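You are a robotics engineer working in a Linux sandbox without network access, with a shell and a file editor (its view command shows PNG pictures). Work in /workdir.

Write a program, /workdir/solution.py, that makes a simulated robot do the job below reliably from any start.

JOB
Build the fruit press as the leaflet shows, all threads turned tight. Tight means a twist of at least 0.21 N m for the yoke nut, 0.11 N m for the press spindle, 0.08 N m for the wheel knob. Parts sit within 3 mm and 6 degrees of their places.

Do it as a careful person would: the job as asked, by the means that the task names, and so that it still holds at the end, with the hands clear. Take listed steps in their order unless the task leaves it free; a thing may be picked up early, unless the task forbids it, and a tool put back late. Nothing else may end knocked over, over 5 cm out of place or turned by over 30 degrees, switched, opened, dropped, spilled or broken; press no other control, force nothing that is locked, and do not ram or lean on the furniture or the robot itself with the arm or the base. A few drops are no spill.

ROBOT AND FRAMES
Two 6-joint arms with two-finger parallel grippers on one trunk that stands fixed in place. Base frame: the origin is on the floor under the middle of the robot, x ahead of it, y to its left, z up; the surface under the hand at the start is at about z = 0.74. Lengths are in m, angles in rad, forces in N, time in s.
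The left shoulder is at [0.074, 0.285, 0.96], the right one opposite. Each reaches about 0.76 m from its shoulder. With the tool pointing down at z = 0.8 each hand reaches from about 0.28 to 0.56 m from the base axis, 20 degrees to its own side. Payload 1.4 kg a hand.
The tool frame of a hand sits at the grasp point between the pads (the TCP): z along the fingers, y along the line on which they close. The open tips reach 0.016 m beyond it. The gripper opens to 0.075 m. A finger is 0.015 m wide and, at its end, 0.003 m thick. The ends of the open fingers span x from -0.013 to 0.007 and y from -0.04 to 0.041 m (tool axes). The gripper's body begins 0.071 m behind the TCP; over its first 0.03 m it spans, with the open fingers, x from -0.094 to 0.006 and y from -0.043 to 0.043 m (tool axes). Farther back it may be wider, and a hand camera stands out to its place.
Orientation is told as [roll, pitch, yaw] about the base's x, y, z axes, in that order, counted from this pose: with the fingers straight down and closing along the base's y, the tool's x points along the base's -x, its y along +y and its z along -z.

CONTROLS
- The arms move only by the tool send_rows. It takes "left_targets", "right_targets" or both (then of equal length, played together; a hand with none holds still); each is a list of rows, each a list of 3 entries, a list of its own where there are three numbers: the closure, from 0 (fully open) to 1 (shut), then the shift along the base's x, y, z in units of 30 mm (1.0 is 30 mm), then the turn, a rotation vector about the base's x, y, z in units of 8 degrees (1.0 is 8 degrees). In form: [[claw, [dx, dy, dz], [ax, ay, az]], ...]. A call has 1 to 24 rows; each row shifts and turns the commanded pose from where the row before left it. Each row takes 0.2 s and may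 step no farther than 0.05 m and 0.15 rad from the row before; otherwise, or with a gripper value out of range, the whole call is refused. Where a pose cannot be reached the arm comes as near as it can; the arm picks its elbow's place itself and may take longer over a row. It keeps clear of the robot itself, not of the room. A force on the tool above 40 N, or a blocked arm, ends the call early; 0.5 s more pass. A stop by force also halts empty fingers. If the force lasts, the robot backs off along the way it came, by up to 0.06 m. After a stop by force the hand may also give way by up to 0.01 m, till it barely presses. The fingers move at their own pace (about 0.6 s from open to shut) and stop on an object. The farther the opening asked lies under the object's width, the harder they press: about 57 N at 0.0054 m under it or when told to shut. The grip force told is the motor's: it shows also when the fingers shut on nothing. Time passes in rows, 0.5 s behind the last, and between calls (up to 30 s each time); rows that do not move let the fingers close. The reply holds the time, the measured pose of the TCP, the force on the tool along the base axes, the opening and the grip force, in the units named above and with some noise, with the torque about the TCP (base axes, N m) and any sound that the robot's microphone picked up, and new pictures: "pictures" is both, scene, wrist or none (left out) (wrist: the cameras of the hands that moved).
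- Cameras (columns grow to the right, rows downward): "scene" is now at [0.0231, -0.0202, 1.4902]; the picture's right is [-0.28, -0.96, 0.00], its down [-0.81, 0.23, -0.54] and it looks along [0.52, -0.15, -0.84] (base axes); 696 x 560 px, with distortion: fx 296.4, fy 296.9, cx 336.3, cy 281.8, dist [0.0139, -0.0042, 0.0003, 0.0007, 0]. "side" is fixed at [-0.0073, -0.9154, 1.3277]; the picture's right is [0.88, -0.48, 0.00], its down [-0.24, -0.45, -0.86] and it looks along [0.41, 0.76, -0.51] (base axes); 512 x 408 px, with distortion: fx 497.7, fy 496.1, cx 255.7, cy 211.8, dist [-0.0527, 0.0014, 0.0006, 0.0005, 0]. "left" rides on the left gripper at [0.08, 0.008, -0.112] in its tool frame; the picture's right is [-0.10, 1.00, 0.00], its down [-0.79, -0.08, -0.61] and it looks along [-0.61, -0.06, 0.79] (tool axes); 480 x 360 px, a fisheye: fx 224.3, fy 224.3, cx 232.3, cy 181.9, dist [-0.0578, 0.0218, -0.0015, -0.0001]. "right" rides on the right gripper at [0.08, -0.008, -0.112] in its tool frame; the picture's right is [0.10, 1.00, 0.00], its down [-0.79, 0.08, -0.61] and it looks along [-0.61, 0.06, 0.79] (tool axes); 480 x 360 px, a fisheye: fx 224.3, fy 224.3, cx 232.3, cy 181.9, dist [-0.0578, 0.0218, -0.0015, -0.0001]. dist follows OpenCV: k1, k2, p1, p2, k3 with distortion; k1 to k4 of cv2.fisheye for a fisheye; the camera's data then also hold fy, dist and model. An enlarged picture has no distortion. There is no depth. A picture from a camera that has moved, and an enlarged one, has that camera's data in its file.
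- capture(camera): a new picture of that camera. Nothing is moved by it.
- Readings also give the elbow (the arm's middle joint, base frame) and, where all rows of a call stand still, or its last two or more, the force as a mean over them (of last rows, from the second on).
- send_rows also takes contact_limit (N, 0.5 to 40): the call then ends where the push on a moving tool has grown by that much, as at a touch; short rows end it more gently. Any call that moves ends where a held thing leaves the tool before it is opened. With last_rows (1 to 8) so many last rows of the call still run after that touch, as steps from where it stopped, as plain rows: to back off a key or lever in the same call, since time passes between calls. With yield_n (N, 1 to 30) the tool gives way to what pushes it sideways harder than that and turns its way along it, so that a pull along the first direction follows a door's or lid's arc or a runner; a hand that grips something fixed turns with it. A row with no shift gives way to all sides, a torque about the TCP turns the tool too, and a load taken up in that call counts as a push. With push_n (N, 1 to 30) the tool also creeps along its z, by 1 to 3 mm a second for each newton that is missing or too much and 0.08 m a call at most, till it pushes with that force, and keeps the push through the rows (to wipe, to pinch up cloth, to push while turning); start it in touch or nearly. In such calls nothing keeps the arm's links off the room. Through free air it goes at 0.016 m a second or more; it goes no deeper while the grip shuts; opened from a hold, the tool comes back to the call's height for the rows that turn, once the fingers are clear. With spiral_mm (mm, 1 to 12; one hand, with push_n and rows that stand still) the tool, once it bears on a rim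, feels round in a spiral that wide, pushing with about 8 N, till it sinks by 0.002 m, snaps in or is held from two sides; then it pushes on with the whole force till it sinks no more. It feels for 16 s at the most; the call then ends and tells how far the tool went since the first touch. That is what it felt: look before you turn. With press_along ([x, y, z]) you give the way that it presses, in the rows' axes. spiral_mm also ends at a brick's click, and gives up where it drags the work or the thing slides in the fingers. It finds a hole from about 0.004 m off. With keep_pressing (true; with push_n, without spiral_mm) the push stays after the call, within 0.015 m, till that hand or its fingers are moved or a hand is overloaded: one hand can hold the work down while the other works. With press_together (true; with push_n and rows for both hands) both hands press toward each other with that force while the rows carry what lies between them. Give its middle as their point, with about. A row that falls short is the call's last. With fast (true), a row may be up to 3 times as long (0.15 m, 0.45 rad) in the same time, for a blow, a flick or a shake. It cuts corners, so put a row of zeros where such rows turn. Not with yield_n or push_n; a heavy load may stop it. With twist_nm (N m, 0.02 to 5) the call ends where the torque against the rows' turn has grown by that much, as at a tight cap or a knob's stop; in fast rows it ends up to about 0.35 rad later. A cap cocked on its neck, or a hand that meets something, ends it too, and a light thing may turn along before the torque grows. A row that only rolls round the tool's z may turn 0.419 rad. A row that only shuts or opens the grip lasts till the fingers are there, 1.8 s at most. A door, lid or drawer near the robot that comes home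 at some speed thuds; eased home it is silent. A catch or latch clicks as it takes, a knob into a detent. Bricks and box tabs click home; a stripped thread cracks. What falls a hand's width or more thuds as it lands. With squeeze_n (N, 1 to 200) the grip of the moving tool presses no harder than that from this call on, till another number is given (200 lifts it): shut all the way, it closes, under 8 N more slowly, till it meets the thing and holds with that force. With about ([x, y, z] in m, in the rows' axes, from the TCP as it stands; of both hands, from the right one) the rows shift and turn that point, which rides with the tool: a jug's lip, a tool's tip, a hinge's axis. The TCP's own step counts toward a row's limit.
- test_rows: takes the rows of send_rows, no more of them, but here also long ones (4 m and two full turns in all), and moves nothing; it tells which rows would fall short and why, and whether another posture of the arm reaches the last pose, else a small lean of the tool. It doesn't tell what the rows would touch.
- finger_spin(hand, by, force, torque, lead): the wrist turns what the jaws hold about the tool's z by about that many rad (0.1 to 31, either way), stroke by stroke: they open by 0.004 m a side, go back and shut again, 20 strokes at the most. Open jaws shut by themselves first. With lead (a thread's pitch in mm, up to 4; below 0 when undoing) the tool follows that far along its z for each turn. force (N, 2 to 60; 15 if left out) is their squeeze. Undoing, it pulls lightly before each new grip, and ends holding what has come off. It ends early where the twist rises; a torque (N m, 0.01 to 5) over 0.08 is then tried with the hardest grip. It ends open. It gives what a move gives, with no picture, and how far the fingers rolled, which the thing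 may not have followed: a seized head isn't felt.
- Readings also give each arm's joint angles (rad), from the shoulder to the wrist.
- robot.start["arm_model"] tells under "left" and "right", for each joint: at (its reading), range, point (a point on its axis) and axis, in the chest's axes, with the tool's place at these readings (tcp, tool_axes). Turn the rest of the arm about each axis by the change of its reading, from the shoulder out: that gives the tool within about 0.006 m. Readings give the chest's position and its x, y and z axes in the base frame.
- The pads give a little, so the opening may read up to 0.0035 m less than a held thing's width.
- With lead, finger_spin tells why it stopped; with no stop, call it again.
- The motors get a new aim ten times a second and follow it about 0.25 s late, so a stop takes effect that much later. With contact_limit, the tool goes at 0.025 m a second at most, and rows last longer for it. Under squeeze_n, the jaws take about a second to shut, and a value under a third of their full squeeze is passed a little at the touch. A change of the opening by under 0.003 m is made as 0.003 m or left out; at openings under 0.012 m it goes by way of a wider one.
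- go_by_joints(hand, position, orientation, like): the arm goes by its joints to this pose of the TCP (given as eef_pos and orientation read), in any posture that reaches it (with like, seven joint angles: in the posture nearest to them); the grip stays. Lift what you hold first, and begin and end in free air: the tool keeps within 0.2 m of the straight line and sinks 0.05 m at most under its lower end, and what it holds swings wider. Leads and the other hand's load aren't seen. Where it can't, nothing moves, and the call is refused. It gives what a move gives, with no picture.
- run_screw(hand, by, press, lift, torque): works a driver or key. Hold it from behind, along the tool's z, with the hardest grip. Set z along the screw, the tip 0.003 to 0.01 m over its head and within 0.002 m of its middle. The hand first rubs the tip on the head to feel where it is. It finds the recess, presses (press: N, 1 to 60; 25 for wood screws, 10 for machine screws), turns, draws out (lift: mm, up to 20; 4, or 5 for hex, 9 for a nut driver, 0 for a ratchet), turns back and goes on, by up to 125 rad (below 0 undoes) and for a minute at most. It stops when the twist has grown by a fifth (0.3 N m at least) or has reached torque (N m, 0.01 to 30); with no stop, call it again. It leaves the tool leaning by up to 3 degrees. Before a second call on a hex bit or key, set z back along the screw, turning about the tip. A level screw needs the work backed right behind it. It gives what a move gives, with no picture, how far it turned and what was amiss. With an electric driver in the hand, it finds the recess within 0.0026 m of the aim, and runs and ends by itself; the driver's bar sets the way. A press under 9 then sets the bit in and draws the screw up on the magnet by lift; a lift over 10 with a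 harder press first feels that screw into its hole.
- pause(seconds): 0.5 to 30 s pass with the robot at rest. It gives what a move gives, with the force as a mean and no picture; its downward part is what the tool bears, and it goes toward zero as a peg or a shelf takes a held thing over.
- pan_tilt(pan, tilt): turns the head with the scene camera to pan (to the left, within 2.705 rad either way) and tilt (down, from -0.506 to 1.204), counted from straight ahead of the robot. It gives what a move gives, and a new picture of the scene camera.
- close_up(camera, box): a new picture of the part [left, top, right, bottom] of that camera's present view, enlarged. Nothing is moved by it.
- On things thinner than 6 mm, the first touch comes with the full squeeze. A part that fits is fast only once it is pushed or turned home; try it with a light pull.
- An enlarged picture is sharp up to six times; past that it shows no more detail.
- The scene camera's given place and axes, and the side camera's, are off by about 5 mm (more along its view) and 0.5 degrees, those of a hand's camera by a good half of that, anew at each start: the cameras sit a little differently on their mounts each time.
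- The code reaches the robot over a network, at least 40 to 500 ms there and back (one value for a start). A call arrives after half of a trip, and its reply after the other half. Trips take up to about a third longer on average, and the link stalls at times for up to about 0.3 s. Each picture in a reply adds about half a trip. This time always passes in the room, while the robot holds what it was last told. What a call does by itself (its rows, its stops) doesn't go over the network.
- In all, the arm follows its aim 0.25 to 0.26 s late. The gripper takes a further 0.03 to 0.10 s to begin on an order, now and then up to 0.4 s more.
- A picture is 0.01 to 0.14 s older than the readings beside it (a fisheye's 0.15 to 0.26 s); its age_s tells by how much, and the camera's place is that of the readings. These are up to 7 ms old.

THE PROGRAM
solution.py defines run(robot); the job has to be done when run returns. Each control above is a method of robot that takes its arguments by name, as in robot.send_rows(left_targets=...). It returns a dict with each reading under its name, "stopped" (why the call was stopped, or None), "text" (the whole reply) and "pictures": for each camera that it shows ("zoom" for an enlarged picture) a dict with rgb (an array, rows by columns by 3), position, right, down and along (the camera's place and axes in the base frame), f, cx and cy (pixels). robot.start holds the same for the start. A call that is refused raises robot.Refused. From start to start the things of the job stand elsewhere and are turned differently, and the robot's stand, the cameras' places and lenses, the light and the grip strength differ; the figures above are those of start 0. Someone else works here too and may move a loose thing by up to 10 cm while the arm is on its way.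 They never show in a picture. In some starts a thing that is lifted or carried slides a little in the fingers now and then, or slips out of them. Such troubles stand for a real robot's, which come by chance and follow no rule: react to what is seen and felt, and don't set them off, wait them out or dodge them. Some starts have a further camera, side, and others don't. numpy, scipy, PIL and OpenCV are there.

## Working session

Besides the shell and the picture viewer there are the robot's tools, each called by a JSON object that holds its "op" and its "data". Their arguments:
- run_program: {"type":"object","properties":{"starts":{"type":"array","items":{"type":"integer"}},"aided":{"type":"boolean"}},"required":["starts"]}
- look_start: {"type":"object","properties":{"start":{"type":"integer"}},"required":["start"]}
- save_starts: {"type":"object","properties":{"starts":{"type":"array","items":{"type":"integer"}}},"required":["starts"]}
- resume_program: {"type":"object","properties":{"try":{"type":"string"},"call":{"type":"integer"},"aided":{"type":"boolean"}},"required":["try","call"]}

Start 0 reads:
time: 0.0
left_eef_pos: [0.2727, 0.0272, 0.9701]
left_orientation: [-0.004, -0.009, -0.004]
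left_force: [-0.1, 0.4, -0.1]
left_moment: [-0.01, 0.02, -0.01]
left_width: 0.075
left_grip_force: 0.0
left_joint angles: [0.817, 0.389, 0.0, 1.395, 1.347, 1.574, 0.813]
left_elbow: [0.1418, 0.212, 1.204]
right_eef_pos: [0.2918, -0.2647, 1.0299]
right_orientation: [0.007, -0.003, 0.002]
right_force: [-0.2, 0.7, -0.1]
right_moment: [-0.01, 0.0, 0.01]
right_width: 0.075
right_grip_force: 0.1
right_joint angles: [0.124, 0.035, 0.0, 1.59, 1.511, 1.564, 0.122]
right_elbow: [0.0889, -0.2961, 1.224]
chest position: [-0.0, 0.0, 0.9601]
chest axes: [[1.0, -0.0004, 0.0], [0.0004, 1.0, 0.0], [0.0, 0.0, 1.0]]
head pan, tilt: [-0.284, 0.995]
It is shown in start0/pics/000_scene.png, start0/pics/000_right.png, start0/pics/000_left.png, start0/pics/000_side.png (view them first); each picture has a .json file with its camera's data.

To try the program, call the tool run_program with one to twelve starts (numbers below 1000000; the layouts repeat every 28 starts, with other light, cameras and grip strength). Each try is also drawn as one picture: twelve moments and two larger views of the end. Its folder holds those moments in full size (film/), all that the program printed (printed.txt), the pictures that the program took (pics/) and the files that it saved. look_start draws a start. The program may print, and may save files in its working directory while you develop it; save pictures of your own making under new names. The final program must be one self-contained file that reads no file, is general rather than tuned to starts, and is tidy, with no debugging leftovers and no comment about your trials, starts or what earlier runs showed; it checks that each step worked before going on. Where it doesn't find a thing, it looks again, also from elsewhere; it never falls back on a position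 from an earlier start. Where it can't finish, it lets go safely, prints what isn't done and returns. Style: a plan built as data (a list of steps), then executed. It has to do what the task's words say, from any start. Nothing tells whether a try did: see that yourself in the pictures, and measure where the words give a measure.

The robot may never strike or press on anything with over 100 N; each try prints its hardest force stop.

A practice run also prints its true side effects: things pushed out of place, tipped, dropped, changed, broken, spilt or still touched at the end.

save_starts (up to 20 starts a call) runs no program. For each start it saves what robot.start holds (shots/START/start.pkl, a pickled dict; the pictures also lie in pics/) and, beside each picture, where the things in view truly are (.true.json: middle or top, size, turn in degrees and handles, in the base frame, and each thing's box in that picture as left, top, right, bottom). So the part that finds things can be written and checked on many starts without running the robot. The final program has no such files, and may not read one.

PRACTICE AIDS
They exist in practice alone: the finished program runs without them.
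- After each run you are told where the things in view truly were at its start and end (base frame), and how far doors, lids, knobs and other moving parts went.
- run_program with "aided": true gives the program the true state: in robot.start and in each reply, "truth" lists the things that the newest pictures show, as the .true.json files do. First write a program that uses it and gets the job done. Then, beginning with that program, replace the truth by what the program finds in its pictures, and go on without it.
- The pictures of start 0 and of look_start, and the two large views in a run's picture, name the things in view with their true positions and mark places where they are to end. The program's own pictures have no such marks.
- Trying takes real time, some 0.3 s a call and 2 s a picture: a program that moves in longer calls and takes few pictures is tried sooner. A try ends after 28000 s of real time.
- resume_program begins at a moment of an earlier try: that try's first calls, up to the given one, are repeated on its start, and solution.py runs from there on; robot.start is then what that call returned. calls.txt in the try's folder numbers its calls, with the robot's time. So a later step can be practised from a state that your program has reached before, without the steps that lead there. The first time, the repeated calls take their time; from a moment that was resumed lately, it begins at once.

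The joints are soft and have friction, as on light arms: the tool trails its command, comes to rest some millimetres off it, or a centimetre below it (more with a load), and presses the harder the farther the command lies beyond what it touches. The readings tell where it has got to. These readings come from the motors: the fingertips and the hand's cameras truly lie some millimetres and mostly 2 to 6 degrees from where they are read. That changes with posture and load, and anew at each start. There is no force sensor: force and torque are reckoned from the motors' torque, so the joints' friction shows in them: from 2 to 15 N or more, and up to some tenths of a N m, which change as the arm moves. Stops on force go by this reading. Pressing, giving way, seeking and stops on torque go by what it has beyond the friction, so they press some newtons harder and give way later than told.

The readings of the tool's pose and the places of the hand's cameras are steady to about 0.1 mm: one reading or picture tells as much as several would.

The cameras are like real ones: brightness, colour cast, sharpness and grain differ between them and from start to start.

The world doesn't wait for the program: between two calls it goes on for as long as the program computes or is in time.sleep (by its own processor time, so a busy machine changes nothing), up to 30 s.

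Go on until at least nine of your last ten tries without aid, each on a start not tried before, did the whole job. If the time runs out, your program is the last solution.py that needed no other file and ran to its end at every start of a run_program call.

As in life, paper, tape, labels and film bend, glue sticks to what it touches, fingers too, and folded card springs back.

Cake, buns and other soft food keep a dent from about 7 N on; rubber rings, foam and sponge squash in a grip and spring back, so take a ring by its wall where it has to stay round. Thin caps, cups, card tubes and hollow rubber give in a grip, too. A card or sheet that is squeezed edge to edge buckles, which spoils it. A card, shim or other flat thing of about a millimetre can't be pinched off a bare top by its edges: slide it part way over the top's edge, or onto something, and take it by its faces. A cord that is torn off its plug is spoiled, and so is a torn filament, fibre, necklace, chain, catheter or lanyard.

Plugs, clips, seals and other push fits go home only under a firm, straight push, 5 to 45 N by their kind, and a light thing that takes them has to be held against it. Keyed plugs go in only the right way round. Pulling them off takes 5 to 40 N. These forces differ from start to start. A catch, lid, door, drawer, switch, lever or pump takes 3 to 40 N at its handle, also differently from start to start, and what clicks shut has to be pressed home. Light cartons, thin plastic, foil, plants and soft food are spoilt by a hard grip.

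```bash
cd /workdir; ls -laR . | head -50; nproc; free -g; python3 -c "import cv2, numpy, scipy; print(cv2.__version__, numpy.__version__, scipy.__version__)"; for f in start0/pics/*.json; do echo $f; cat $f; echo; done
```

```text
.:
total 16
drwxr-xr-x  4 agent agent 4096 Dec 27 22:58 .
drwxr-xr-x 22 root  root  4096 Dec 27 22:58 ..
drwxr-xr-x  2 agent agent 4096 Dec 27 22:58 pics
drwxr-xr-x  3 agent agent 4096 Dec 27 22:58 start0

./pics:
total 8
drwxr-xr-x 2 agent agent 4096 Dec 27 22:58 .
drwxr-xr-x 4 agent agent 4096 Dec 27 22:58 ..

./start0:
total 12
drwxr-xr-x 3 agent agent 4096 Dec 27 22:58 .
drwxr-xr-x 4 agent agent 4096 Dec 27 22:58 ..
drwxr-xr-x 2 agent agent 4096 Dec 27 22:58 pics

./start0/pics:
total 1264
drwxr-xr-x 2 agent agent   4096 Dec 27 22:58 .
drwxr-xr-x 3 agent agent   4096 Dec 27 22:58 ..
-rw-r--r-- 1 agent agent    277 Jan  1  1970 000_left.json
-rw-r--r-- 1 agent agent 233198 Jan  1  1970 000_left.png
-rw-r--r-- 1 agent agent    275 Jan  1  1970 000_right.json
-rw-r--r-- 1 agent agent 283128 Jan  1  1970 000_right.png
-rw-r--r-- 1 agent agent    277 Jan  1  1970 000_scene.json
-rw-r--r-- 1 agent agent 460970 Jan  1  1970 000_scene.png
-rw-r--r-- 1 agent agent    276 Jan  1  1970 000_side.json
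-rw-r--r-- 1 agent agent 284919 Jan  1  1970 000_side.png
2
               total        used        free      shared  buff/cache   available
Mem:               3           0           3           0           0           3
Swap:              0           0           0
4.12.0 2.3.5 1.16.1
start0/pics/000_left.json
{"position": [0.1914, 0.0364, 1.0813], "right": [0.1018, 0.9948, -0.0019], "down": [0.7814, -0.0788, 0.619], "along": [0.6157, -0.0645, -0.7853], "f": 224.3, "cx": 232.3, "cy": 181.9, "fy": 224.3, "dist": [-0.0578, 0.0218, -0.0015, -0.0001], "model": "fisheye", "age_s": 0.257}
start0/pics/000_right.json
{"position": [0.211, -0.2732, 1.1407], "right": [-0.0984, 0.9951, 0.0076], "down": [0.7849, 0.073, 0.6152], "along": [0.6116, 0.0665, -0.7883], "f": 224.3, "cx": 232.3, "cy": 181.9, "fy": 224.3, "dist": [-0.0578, 0.0218, -0.0015, -0.0001], "model": "fisheye", "age_s": 0.231}
start0/pics/000_scene.json
{"position": [0.0231, -0.0202, 1.4902], "right": [-0.2802, -0.9599, 0.0], "down": [-0.8051, 0.235, -0.5445], "along": [0.5227, -0.1526, -0.8387], "f": 296.4, "cx": 336.3, "cy": 281.8, "fy": 296.9, "dist": [0.0139, -0.0042, 0.0003, 0.0007, 0], "model": "radial", "age_s": 0.031}
start0/pics/000_side.json
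{"position": [-0.0073, -0.9154, 1.3277], "right": [0.879, -0.4768, 0.0], "down": [-0.2425, -0.4471, -0.861], "along": [0.4105, 0.7569, -0.5086], "f": 497.7, "cx": 255.7, "cy": 211.8, "fy": 496.1, "dist": [-0.0527, 0.0014, 0.0006, 0.0005, 0], "model": "radial", "age_s": 0.039}
```

View /workdir/start0/pics/000_scene.png

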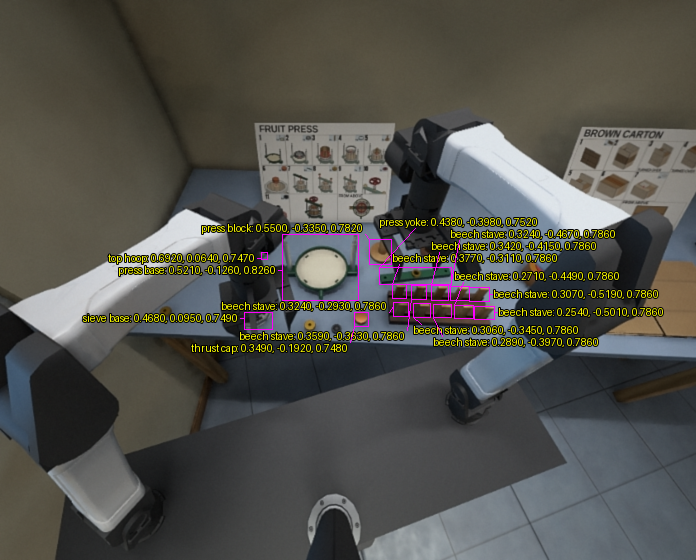

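View /workdir/start0/pics/000_right.png

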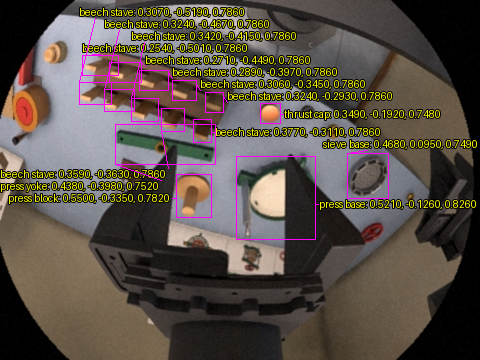

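View /workdir/start0/pics/000_left.png

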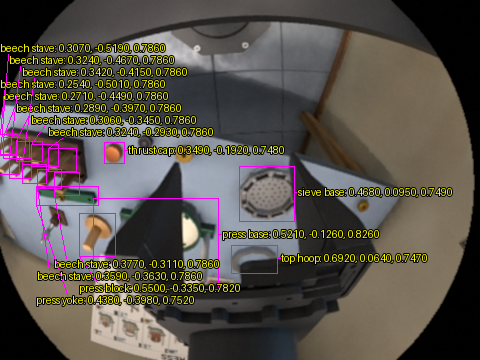

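View /workdir/start0/pics/000_side.png

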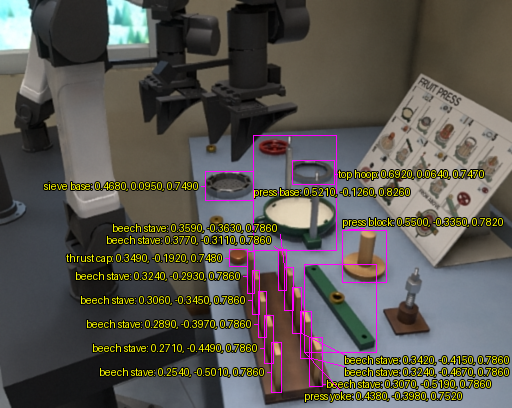

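{"op": "save_starts", "data": {"starts": [0,1,2,3,4,5,6,7,8,9,10,11,12,13,14,15,16,17,18,19]}}

```text
shots/0: start.pkl, pics/000_scene.true.json, pics/000_right.true.json, pics/000_left.true.json, pics/000_side.true.json
shots/1: start.pkl, pics/000_scene.true.json, pics/000_right.true.json, pics/000_left.true.json, pics/000_side.true.json
shots/2: start.pkl, pics/000_scene.true.json, pics/000_right.true.json, pics/000_left.true.json, pics/000_side.true.json
shots/3: start.pkl, pics/000_scene.true.json, pics/000_right.true.json, pics/000_left.true.json, pics/000_side.true.json
shots/4: start.pkl, pics/000_scene.true.json, pics/000_right.true.json, pics/000_left.true.json, pics/000_side.true.json
shots/5: start.pkl, pics/000_scene.true.json, pics/000_right.true.json, pics/000_left.true.json, pics/000_side.true.json
shots/6: start.pkl, pics/000_scene.true.json, pics/000_right.true.json, pics/000_left.true.json, pics/000_side.true.json
shots/7: start.pkl, pics/000_scene.true.json, pics/000_right.true.json, pics/000_left.true.json, pics/000_side.true.json
shots/8: start.pkl, pics/000_scene.true.json, pics/000_right.true.json, pics/000_left.true.json, pics/000_side.true.json
shots/9: start.pkl, pics/000_scene.true.json, pics/000_right.true.json, pics/000_left.true.json, pics/000_side.true.json
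shots/10: start.pkl, pics/000_scene.true.json, pics/000_right.true.json, pics/000_left.true.json, pics/000_side.true.json
shots/11: start.pkl, pics/000_scene.true.json, pics/000_right.true.json, pics/000_left.true.json, pics/000_side.true.json
shots/12: start.pkl, pics/000_scene.true.json, pics/000_right.true.json, pics/000_left.true.json, pics/000_side.true.json
shots/13: start.pkl, pics/000_scene.true.json, pics/000_right.true.json, pics/000_left.true.json, pics/000_side.true.json
shots/14: start.pkl, pics/000_scene.true.json, pics/000_right.true.json, pics/000_left.true.json, pics/000_side.true.json
shots/15: start.pkl, pics/000_scene.true.json, pics/000_right.true.json, pics/000_left.true.json, pics/000_side.true.json
shots/16: start.pkl, pics/000_scene.true.json, pics/000_right.true.json, pics/000_left.true.json, pics/000_side.true.json
shots/17: start.pkl, pics/000_scene.true.json, pics/000_right.true.json, pics/000_left.true.json, pics/000_side.true.json
shots/18: start.pkl, pics/000_scene.true.json, pics/000_right.true.json, pics/000_left.true.json, pics/000_side.true.json
shots/19: start.pkl, pics/000_scene.true.json, pics/000_right.true.json, pics/000_left.true.json, pics/000_side.true.json
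```

```bash
cd /workdir; cat > solution.py <<'E'
import numpy as np, pickle
from PIL import Image
def run(robot):
    s=robot.start
    print({k:v for k,v in s.items() if k not in('pictures',)})
    r=robot.close_up(camera='scene',box=[250,115,400,228])
    print(r['text'])
    for b in ([250,120,330,175],[320,120,400,175],[250,160,330,225],[320,160,400,225]):
        r=robot.close_up(camera='scene',box=b)
    print({k:v for k,v in r['pictures']['zoom'].items() if k!='rgb'}, r['pictures']['zoom']['rgb'].shape)
    r=robot.close_up(camera='side',box=[360,70,512,260])
    print([m for m in dir(robot)])
E
```

```text
(no output)
```

{"op": "run_program", "data": {"starts": [0], "aided": true}}

```text
start 0: the program ran to its end; ended at 3 s after 6 calls; force stops 0; side effects: none; picture: runs/002_start0/film.png
truly, at the start (base frame, m): press base middle [0.521, -0.126, 0.826], turned -106.0 degrees; sieve base middle [0.468, 0.095, 0.749], turned 91.0 degrees; beech stave middle [0.324, -0.293, 0.786], turned -19.0 degrees; beech stave middle [0.306, -0.345, 0.786], turned -19.0 degrees; beech stave middle [0.289, -0.397, 0.786], turned -19.0 degrees; beech stave middle [0.271, -0.449, 0.786], turned -19.0 degrees; beech stave middle [0.254, -0.501, 0.786], turned -19.0 degrees; beech stave middle [0.377, -0.311, 0.786], turned -19.0 degrees; beech stave middle [0.359, -0.363, 0.786], turned -19.0 degrees; beech stave middle [0.342, -0.415, 0.786], turned -19.0 degrees; beech stave middle [0.324, -0.467, 0.786], turned -19.0 degrees; beech stave middle [0.307, -0.519, 0.786], turned -19.0 degrees; top hoop middle [0.692, 0.064, 0.747], turned -122.0 degrees; press block middle [0.55, -0.335, 0.782], turned -47.0 degrees; thrust cap middle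 [0.349, -0.192, 0.748], turned -121.0 degrees; press yoke middle [0.438, -0.398, 0.752], turned -99.0 degrees
truly, at the end (base frame, m): press base middle [0.521, -0.126, 0.826], turned -106.0 degrees; sieve base middle [0.468, 0.095, 0.749], turned 91.0 degrees; beech stave middle [0.324, -0.293, 0.786], turned -19.0 degrees; beech stave middle [0.306, -0.345, 0.786], turned -19.0 degrees; beech stave middle [0.289, -0.397, 0.786], turned -19.0 degrees; beech stave middle [0.271, -0.449, 0.786], turned -19.0 degrees; beech stave middle [0.254, -0.501, 0.786], turned -19.0 degrees; beech stave middle [0.377, -0.311, 0.786], turned -19.0 degrees; beech stave middle [0.359, -0.363, 0.786], turned -19.0 degrees; beech stave middle [0.342, -0.415, 0.786], turned -19.0 degrees; beech stave middle [0.324, -0.467, 0.786], turned -19.0 degrees; beech stave middle [0.307, -0.519, 0.786], turned -19.0 degrees; top hoop middle [0.692, 0.064, 0.747], turned -122.0 degrees; press block middle [0.55, -0.335, 0.782], turned -47.0 degrees; thrust cap middle [0.349, -0.192, 0.748], turned -121.0 degrees; press yoke middle [0.438, -0.398, 0.752], turned -99.0 degrees
0.017], 'yaw': -121.0, 'tilt': 0, 'foot_top_z': [0.74, 0.757]}, {'name': 'press yoke', 'centre': [0.438, -0.398, 0.752], 'size': [0.214, 0.026, 0.024], 'yaw': -99.0, 'tilt': 0, 'foot_top_z': [0.74, 0.764]}], 'arm_model': {'left': {'at': [0.81734, 0.38903, 0.0, 1.39504, 1.34827, 1.57499, 0.81367], 'range': [[-2.58309, 3.01942], [-1.53589, 2.05949], [0.0, 0.0], [0.03491, 3.05433], [-1.53589, 1.53589], [0.03491, 3.10669], [-2.05949, 2.05949]], 'point': [[0.06, 0.3, -0.0409], [0.0737, 0.2854, 0.0], [0.0737, 0.2854, 0.0], [0.1422, 0.2124, 0.2443], [0.3147, 0.0285, 0.251], [0.3422, -0.0008, 0.1774], [0.3155, 0.0279, 0.1417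]], 'axis': [[0.0, 0.0, -1.0], [0.7293, 0.6842, 0.0], [0.0, 0.0, 0.0], [0.7293, 0.6842, 0.0], [0.7293, 0.6842, 0.0], [0.6842, -0.7293, 0.0092], [-0.0093, 0.0039, 1.0]], 'slides': [False, False, False, False, False, False, False], 'tcp': [0.2727, 0.0275, 0.0103], 'tool_axes': [[-1.0, 0.0035, -0.0093], [0.0035, 1.0, -0.0039], [0.0093, -0.0039, -1.0]]}, 'right': {'at': [0.12374, 0.03473, 0.0, 1.59017, 1.51198, 1.56451, 0.12182], 'range': [[-2.58309, 3.01942], [-1.53589, 2.05949], [0.0, 0.0], [0.03491, 3.05433], [-1.53589, 1.53589], [0.03491, 3.10669], [-2.05949, 2.05949]], 'point': [[0.06, -0.3, -0.0409], [0.0798, -0.2975, 0.0], [0.0798, -0.2975, 0.0], [0.0889, -0.2964, 0.2638], [0.3349, -0.2658, 0.3105], [0.3745, -0.2609, 0.2367], [0.3354, -0.2655, 0.2012]], 'axis': [[0.0, 0.0, 1.0], [-0.1234, 0.9924, 0.0], [0.0, 0.0, 0.0], [-0.1234, 0.9924, 0.0], [-0.1234, 0.9924, 0.0], [-0.9924, -0.1234, -0.0046], [0.0038, 0.0068, -1.0]], 'slides': [False, False, False, False, False, False, False], 'tcp': [0.2919, -0.2647, 0.07], 'tool_axes': [[-1.0, -0.0018, -0.0038], [-0.0019, 1.0, 0.0068], [0.0038, 0.0068, -1.0]]}}}
4.65 times; it has an f, cx and cy of its own
{'position': array([ 0.0231, -0.0202,  1.4902]), 'right': array([-0.2798, -0.96  ,  0.    ]), 'down': array([-0.8052,  0.2347, -0.5445]), 'along': array([ 0.5228, -0.1524, -0.8387]), 'f': 2573.0, 'cx': 142.7, 'cy': 1053.6, 'age_s': 0.027} (562, 696, 3)
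['Refused', '__class__', '__delattr__', '__dict__', '__dir__', '__doc__', '__eq__', '__firstlineno__', '__format__', '__ge__', '__getattr__', '__getattribute__', '__getstate__', '__gt__', '__hash__', '__init__', '__init_subclass__', '__le__', '__lt__', '__module__', '__ne__', '__new__', '__reduce__', '__reduce_ex__', '__repr__', '__setattr__', '__sizeof__', '__static_attributes__', '__str__', '__subclasshook__', '__weakref__', '_answer', '_n', 'start']
```

```bash
cd /workdir; ls -R runs/002_start0; cat runs/002_start0/printed.txt | head -c 6000; cat runs/002_start0/calls.txt; cat shots/0/pics/000_scene.true.json
```

```text
runs/002_start0:
calls.txt
film
film.png
pics
printed.txt
solution.py

runs/002_start0/film:
00_0s.png
01_0s.png
02_0s.png
03_0s.png
04_0s.png
05_0s.png
06_3s.png
07_3s.png
08_3s.png
09_3s.png
10_3s.png
11_3s.png

runs/002_start0/pics:
000_left.json
000_left.png
000_right.json
000_right.png
000_scene.json
000_scene.png
000_side.json
000_side.png
001_zoom.json
001_zoom.png
002_zoom.json
002_zoom.png
003_zoom.json
003_zoom.png
004_zoom.json
004_zoom.png
005_zoom.json
005_zoom.png
006_zoom.json
006_zoom.png
{'stopped': None, 'text': 'time: 0.0\nleft_eef_pos: [0.2727, 0.0272, 0.9701]\nleft_orientation: [-0.004, -0.009, -0.004]\nleft_force: [-0.1, 0.4, -0.1]\nleft_moment: [-0.01, 0.02, -0.01]\nleft_width: 0.075\nleft_grip_force: 0.0\nleft_joint angles: [0.817, 0.389, 0.0, 1.395, 1.347, 1.574, 0.813]\nleft_elbow: [0.1418, 0.212, 1.204]\nright_eef_pos: [0.2918, -0.2647, 1.0299]\nright_orientation: [0.007, -0.003, 0.002]\nright_force: [-0.2, 0.7, -0.1]\nright_moment: [-0.01, 0.0, 0.01]\nright_width: 0.075\nright_grip_force: 0.1\nright_joint angles: [0.124, 0.035, 0.0, 1.59, 1.511, 1.564, 0.122]\nright_elbow: [0.0889, -0.2961, 1.224]\nchest position: [-0.0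, 0.0, 0.9601]\nchest axes: [[1.0, -0.0004, 0.0], [0.0004, 1.0, 0.0], [0.0, 0.0, 1.0]]\nhead pan, tilt: [-0.284, 0.995]', 'time': 0.0, 'left_eef_pos': [0.2727, 0.0272, 0.9701], 'left_orientation': [-0.004, -0.009, -0.004], 'left_force': [-0.1, 0.4, -0.1], 'left_moment': [-0.01, 0.02, -0.01], 'left_width': 0.075, 'left_grip_force': 0.0, 'left_joint angles': [0.817, 0.389, 0.0, 1.395, 1.347, 1.574, 0.813], 'left_elbow': [0.1418, 0.212, 1.204], 'right_eef_pos': [0.2918, -0.2647, 1.0299], 'right_orientation': [0.007, -0.003, 0.002], 'right_force': [-0.2, 0.7, -0.1], 'right_moment': [-0.01, 0.0, 0.01], 'right_width': 0.075, 'right_grip_force': 0.1, 'right_joint angles': [0.124, 0.035, 0.0, 1.59, 1.511, 1.564, 0.122], 'right_elbow': [0.0889, -0.2961, 1.224], 'chest position': [-0.0, 0.0, 0.9601], 'chest axes': [[1.0, -0.0004, 0.0], [0.0004, 1.0, 0.0], [0.0, 0.0, 1.0]], 'head pan, tilt': [-0.284, 0.995], 'truth': [{'name': 'press base', 'centre': [0.521, -0.126, 0.826], 'size': [0.22, 0.185, 0.172], 'yaw': -106.0, 'tilt': 0, 'foot_top_z': [0.74, 0.912]}, {'name': 'sieve base', 'centre': [0.468, 0.095, 0.749], 'size': [0.121, 0.121, 0.018], 'yaw': 91.0, 'tilt': 0, 'foot_top_z': [0.74, 0.758]}, {'name': 'beech stave', 'centre': [0.324, -0.293, 0.786], 'size': [0.008, 0.024, 0.076], 'yaw': -19.0, 'tilt': 0, 'foot_top_z': [0.748, 0.824]}, {'name': 'beech stave', 'centre': [0.306, -0.345, 0.786], 'size': [0.008, 0.024, 0.076], 'yaw': -19.0, 'tilt': 0, 'foot_top_z': [0.748, 0.824]}, {'name': 'beech stave', 'centre': [0.289, -0.397, 0.786], 'size': [0.008, 0.024, 0.076], 'yaw': -19.0, 'tilt': 0, 'foot_top_z': [0.748, 0.824]}, {'name': 'beech stave', 'centre': [0.271, -0.449, 0.786], 'size': [0.008, 0.024, 0.076], 'yaw': -19.0, 'tilt': 0, 'foot_top_z': [0.748, 0.824]}, {'name': 'beech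 stave', 'centre': [0.254, -0.501, 0.786], 'size': [0.008, 0.024, 0.076], 'yaw': -19.0, 'tilt': 0, 'foot_top_z': [0.748, 0.824]}, {'name': 'beech stave', 'centre': [0.377, -0.311, 0.786], 'size': [0.008, 0.024, 0.076], 'yaw': -19.0, 'tilt': 0, 'foot_top_z': [0.748, 0.824]}, {'name': 'beech stave', 'centre': [0.359, -0.363, 0.786], 'size': [0.008, 0.024, 0.076], 'yaw': -19.0, 'tilt': 0, 'foot_top_z': [0.748, 0.824]}, {'name': 'beech stave', 'centre': [0.342, -0.415, 0.786], 'size': [0.008, 0.024, 0.076], 'yaw': -19.0, 'tilt': 0, 'foot_top_z': [0.748, 0.824]}, {'name': 'beech stave', 'centre': [0.324, -0.467, 0.786], 'size': [0.008, 0.024, 0.076], 'yaw': -19.0, 'tilt': 0, 'foot_top_z': [0.748, 0.824]}, {'name': 'beech stave', 'centre': [0.307, -0.519, 0.786], 'size': [0.008, 0.024, 0.076], 'yaw': -19.0, 'tilt': 0, 'foot_top_z': [0.748, 0.824]}, {'name': 'top hoop', 'centre': [0.692, 0.064, 0.747], 'size': [0.117, 0.123, 0.015], 'yaw': -122.0, 'tilt': 0, 'foot_top_z': [0.74, 0.755]}, {'name': 'press block', 'centre': [0.55, -0.335, 0.782], 'size': [0.081, 0.081, 0.084], 'yaw': -47.0, 'tilt': 0, 'foot_top_z': [0.74, 0.824]}, {'name': 'thrust cap', 'centre': [0.349, -0.192, 0.748], 'size': [0.035, 0.035, 0.017], 'yaw': -121.0, 'tilt': 0, 'foot_top_z': [0.74, 0.757]}, {'name': 'press yoke', 'centre': [0.438, -0.398, 0.752], 'size': [0.214, 0.026, 0.024], 'yaw': -99.0, 'tilt': 0, 'foot_top_z': [0.74, 0.764]}], 'arm_model': {'left': {'at': [0.81734, 0.38903, 0.0, 1.39504, 1.34827, 1.57499, 0.81367], 'range': [[-2.58309, 3.01942], [-1.53589, 2.05949], [0.0, 0.0], [0.03491, 3.05433], [-1.53589, 1.53589], [0.03491, 3.10669], [-2.05949, 2.05949]], 'point': [[0.06, 0.3, -0.0409], [0.0737, 0.2854, 0.0], [0.0737, 0.2854, 0.0], [0.1422, 0.2124, 0.2443], [0.3147, 0.0285, 0.251], [0.3422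, -0.0008, 0.1774], [0.3155, 0.0279, 0.1417]], 'axis': [[0.0, 0.0, -1.0], [0.7293, 0.6842, 0.0], [0.0, 0.0, 0.0], [0.7293, 0.6842, 0.0], [0.7293, 0.6842, 0.0], [0.6842, -0.7293, 0.0092], [-0.0093, 0.0039, 1.0]], 'slides': [False, False, False, False, False, False, False], 'tcp': [0.2727, 0.0275, 0.0103], 'tool_axes': [[-1.0, 0.0035, -0.0093], [0.0035, 1.0, -0.0039], [0.0093, -0.0039, -1.0]]}, 'right': {'at': [0.12374, 0.03473, 0.0, 1.59017, 1.51198, 1.56451, 0.12182], 'range': [[-2.58309, 3.01942], [-1.53589, 2.05949], [0.0, 0.0], [0.03491, 3.05433], [-1.53589, 1.53589], [0.03491, 3.10669], [-2.05949, 2.05949]], 'point': [[0.06, -0.3, -0.0409], [0.0798, -0.2975, 0.0], [0.0798, -0.2975, 0.0], [0.0889, -0.2964, 0.2638], [0.3349, -0.2658, 0.3105], [0.3745, -0.2609, 0.2367], [0.3354, -0.2655, 0.2012]], 'axis': [[0.0, 0.0, 1.0], [-0.1234, 0.9924, 0.0], [0.0, 0.0, 0.0], [-0.1234, 0.9924, 0.0], [-0.1234, 0.9924, 0.0], [-0.9924, -0.1234, -0.0046], [0.0038, 0.0068, -1.0]], 'slides': [False, False, False, False, False, False, False], 'tcp': [0.2919, -0.2647, 0.07], 'tool_axes': [[-1.0, -0.0018, -0.0038], [-0.0019, 1.0, 0.0068], [0.0038, 0.0068, -1.0]]}}}
4.65 times; it has an f, cx and cy of its own
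{'position': array([ 0.0231, -0.0202,  1.4902]), 'right': array([-0.2798, -0.96  ,  0.    ]), 'down': array([-0.8052,  0.2347, -0.5445]), 'along': array([ 0.5228, -0.1524, -0.8387]), 'f': 2573.0, 'cx': 142.7, 'cy': 1053.6, 'age_s': 0.027} (562, 696, 3)
['Refused', '__class__', '__delattr__', '__dict__', '__dir__', '__doc__', '__eq__', '__firstlineno__', '__format__', '__ge__', '__getattr__', '__getattribute__', '__getstate__', '__gt__', '__hash__', '__init__', '__init_subclass__', '__le__', '__lt__', '__module__', '__ne__', '__new1 0.2 s close_up
2 0.7 s close_up
3 1.2 s close_up
4 1.7 s close_up
5 2.2 s close_up
6 2.6 s close_up
{"time_s": 0.0, "things": [{"name": "press base", "centre": [0.521, -0.126, 0.826], "size": [0.22, 0.185, 0.172], "yaw": -106.0, "tilt": 0, "foot_top_z": [0.74, 0.912], "box": [282, 234, 358, 300]}, {"name": "sieve base", "centre": [0.468, 0.095, 0.749], "size": [0.121, 0.121, 0.018], "yaw": 91.0, "tilt": 0, "foot_top_z": [0.74, 0.758], "box": [244, 312, 272, 329]}, {"name": "beech stave", "centre": [0.324, -0.293, 0.786], "size": [0.008, 0.024, 0.076], "yaw": -19.0, "tilt": 0, "foot_top_z": [0.748, 0.824], "box": [393, 302, 408, 316]}, {"name": "beech stave", "centre": [0.306, -0.345, 0.786], "size": [0.008, 0.024, 0.076], "yaw": -19.0, "tilt": 0, "foot_top_z": [0.748, 0.824], "box": [413, 303, 430, 317]}, {"name": "beech stave", "centre": [0.289, -0.397, 0.786], "size": [0.008, 0.024, 0.076], "yaw": -19.0, "tilt": 0, "foot_top_z": [0.748, 0.824], "box": [433, 304, 451, 317]}, {"name": "beech stave", "centre": [0.271, -0.449, 0.786], "size": [0.008, 0.024, 0.076], "yaw": -19.0, "tilt": 0, "foot_top_z": [0.748, 0.824], "box": [454, 305, 473, 318]}, {"name": "beech stave", "centre": [0.254, -0.501, 0.786], "size": [0.008, 0.024, 0.076], "yaw": -19.0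, "tilt": 0, "foot_top_z": [0.748, 0.824], "box": [474, 306, 494, 319]}, {"name": "beech stave", "centre": [0.377, -0.311, 0.786], "size": [0.008, 0.024, 0.076], "yaw": -19.0, "tilt": 0, "foot_top_z": [0.748, 0.824], "box": [392, 284, 406, 298]}, {"name": "beech stave", "centre": [0.359, -0.363, 0.786], "size": [0.008, 0.024, 0.076], "yaw": -19.0, "tilt": 0, "foot_top_z": [0.748, 0.824], "box": [411, 285, 426, 299]}, {"name": "beech stave", "centre": [0.342, -0.415, 0.786], "size": [0.008, 0.024, 0.076], "yaw": -19.0, "tilt": 0, "foot_top_z": [0.748, 0.824], "box": [431, 285, 448, 300]}, {"name": "beech stave", "centre": [0.324, -0.467, 0.786], "size": [0.008, 0.024, 0.076], "yaw": -19.0, "tilt": 0, "foot_top_z": [0.748, 0.824], "box": [450, 286, 469, 300]}, {"name": "beech stave", "centre": [0.307, -0.519, 0.786], "size": [0.008, 0.024, 0.076], "yaw": -19.0, "tilt": 0, "foot_top_z": [0.748, 0.824], "box": [469, 287, 489, 301]}, {"name": "top hoop", "centre": [0.692, 0.064, 0.747], "size": [0.117, 0.123, 0.015], "yaw": -122.0, "tilt": 0, "foot_top_z": [0.74, 0.755], "box": [261, 252, 267, 259]}, {"name": "press block", "centre": [0.55, -0.335, 0.782], "size": [0.081, 0.081, 0.084], "yaw": -47.0, "tilt": 0, "foot_top_z": [0.74, 0.824], "box": [369, 239, 391, 264]}, {"name": "thrust cap", "centre": [0.349, -0.192, 0.748], "size": [0.035, 0.035, 0.017], "yaw": -121.0, "tilt": 0, "foot_top_z": [0.74, 0.757], "box": [354, 312, 368, 326]}, {"name": "press yoke", "centre": [0.438, -0.398, 0.752], "size": [0.214, 0.026, 0.024], "yaw": -99.0, "tilt": 0, "foot_top_z": [0.74, 0.764], "box": [379, 267, 451, 284]}]}
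```

View /workdir/runs/002_start0/film.png

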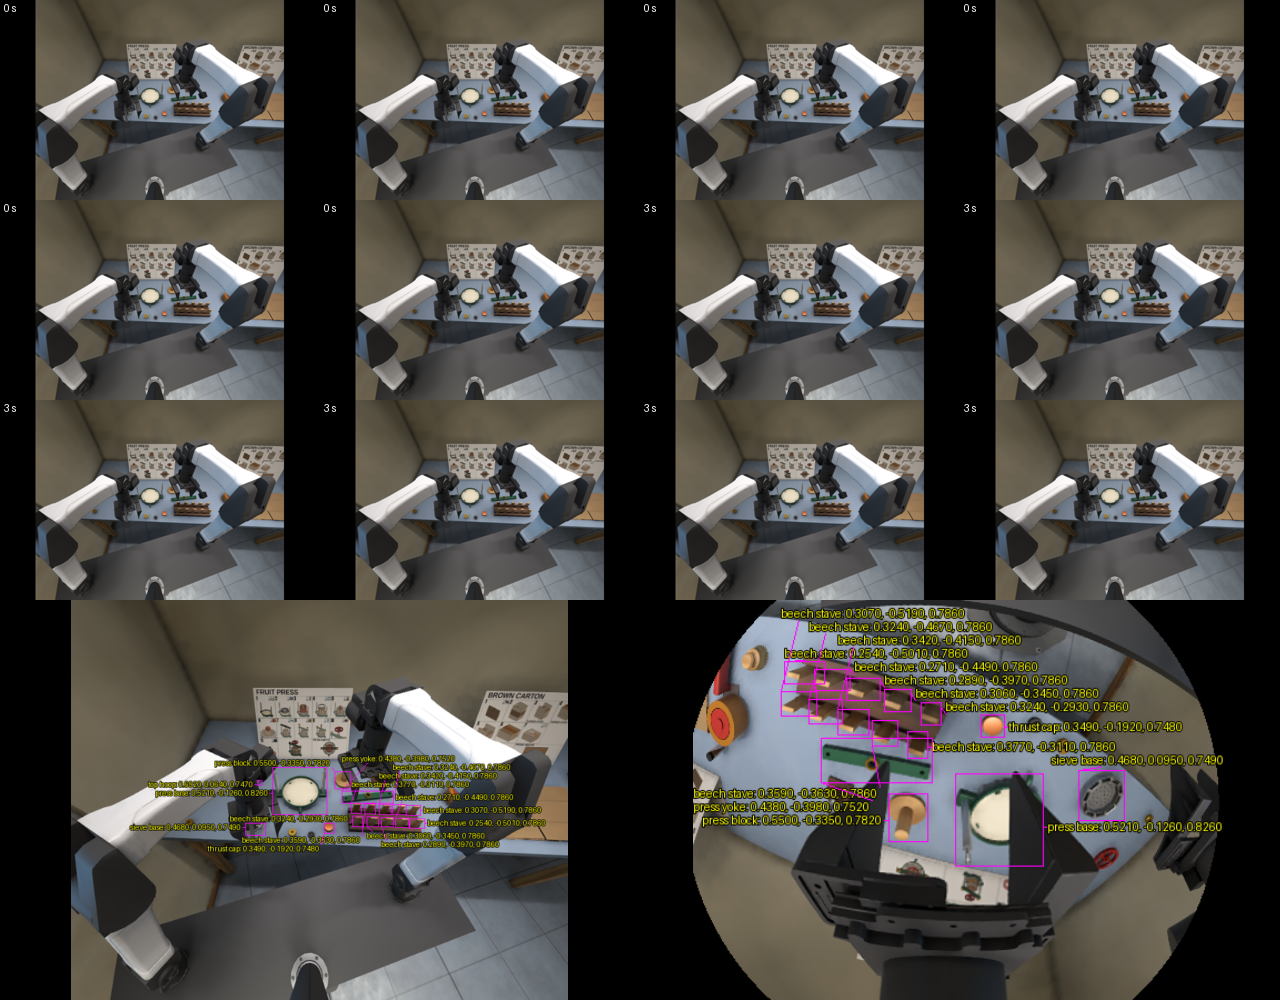

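View /workdir/runs/002_start0/pics/001_zoom.png

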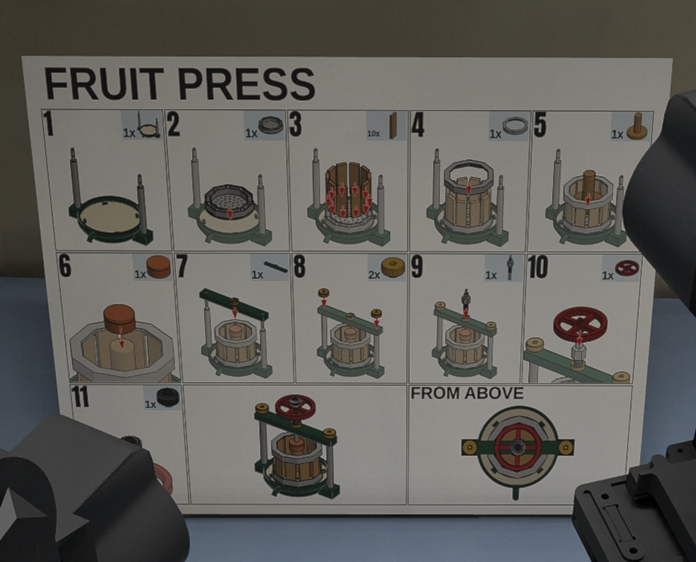

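```bash
cd /workdir; mkdir -p v; cat > mont.py <<'E'
import sys, cv2, numpy as np
def mont(files, out, cols=2, scale=1.0, labels=None):
    ims=[cv2.imread(f) if isinstance(f,str) else f for f in files]
    ims=[cv2.resize(i,None,fx=scale,fy=scale,interpolation=cv2.INTER_AREA if scale<1 else cv2.INTER_CUBIC) for i in ims]
    h=max(i.shape[0] for i in ims); w=max(i.shape[1] for i in ims)
    rows=(len(ims)+cols-1)//cols
    M=np.zeros((rows*h,cols*w,3),np.uint8)
    for k,i in enumerate(ims):
        r,c=divmod(k,cols); M[r*h:r*h+i.shape[0],c*w:c*w+i.shape[1]]=i
        lab=labels[k] if labels else (files[k].split('/')[-1][:-4] if isinstance(files[k],str) else str(k))
        cv2.putText(M,lab,(c*w+3,r*h+12),cv2.FONT_HERSHEY_SIMPLEX,0.4,(0,255,255),1)
    cv2.imwrite(out,M)
if __name__=='__main__':
    mont(sys.argv[4:],sys.argv[1],int(sys.argv[2]),float(sys.argv[3]))
E
python3 mont.py v/a.png 2 1 runs/002_start0/pics/00[2-5]_zoom.png
```

```text
(no output)
```

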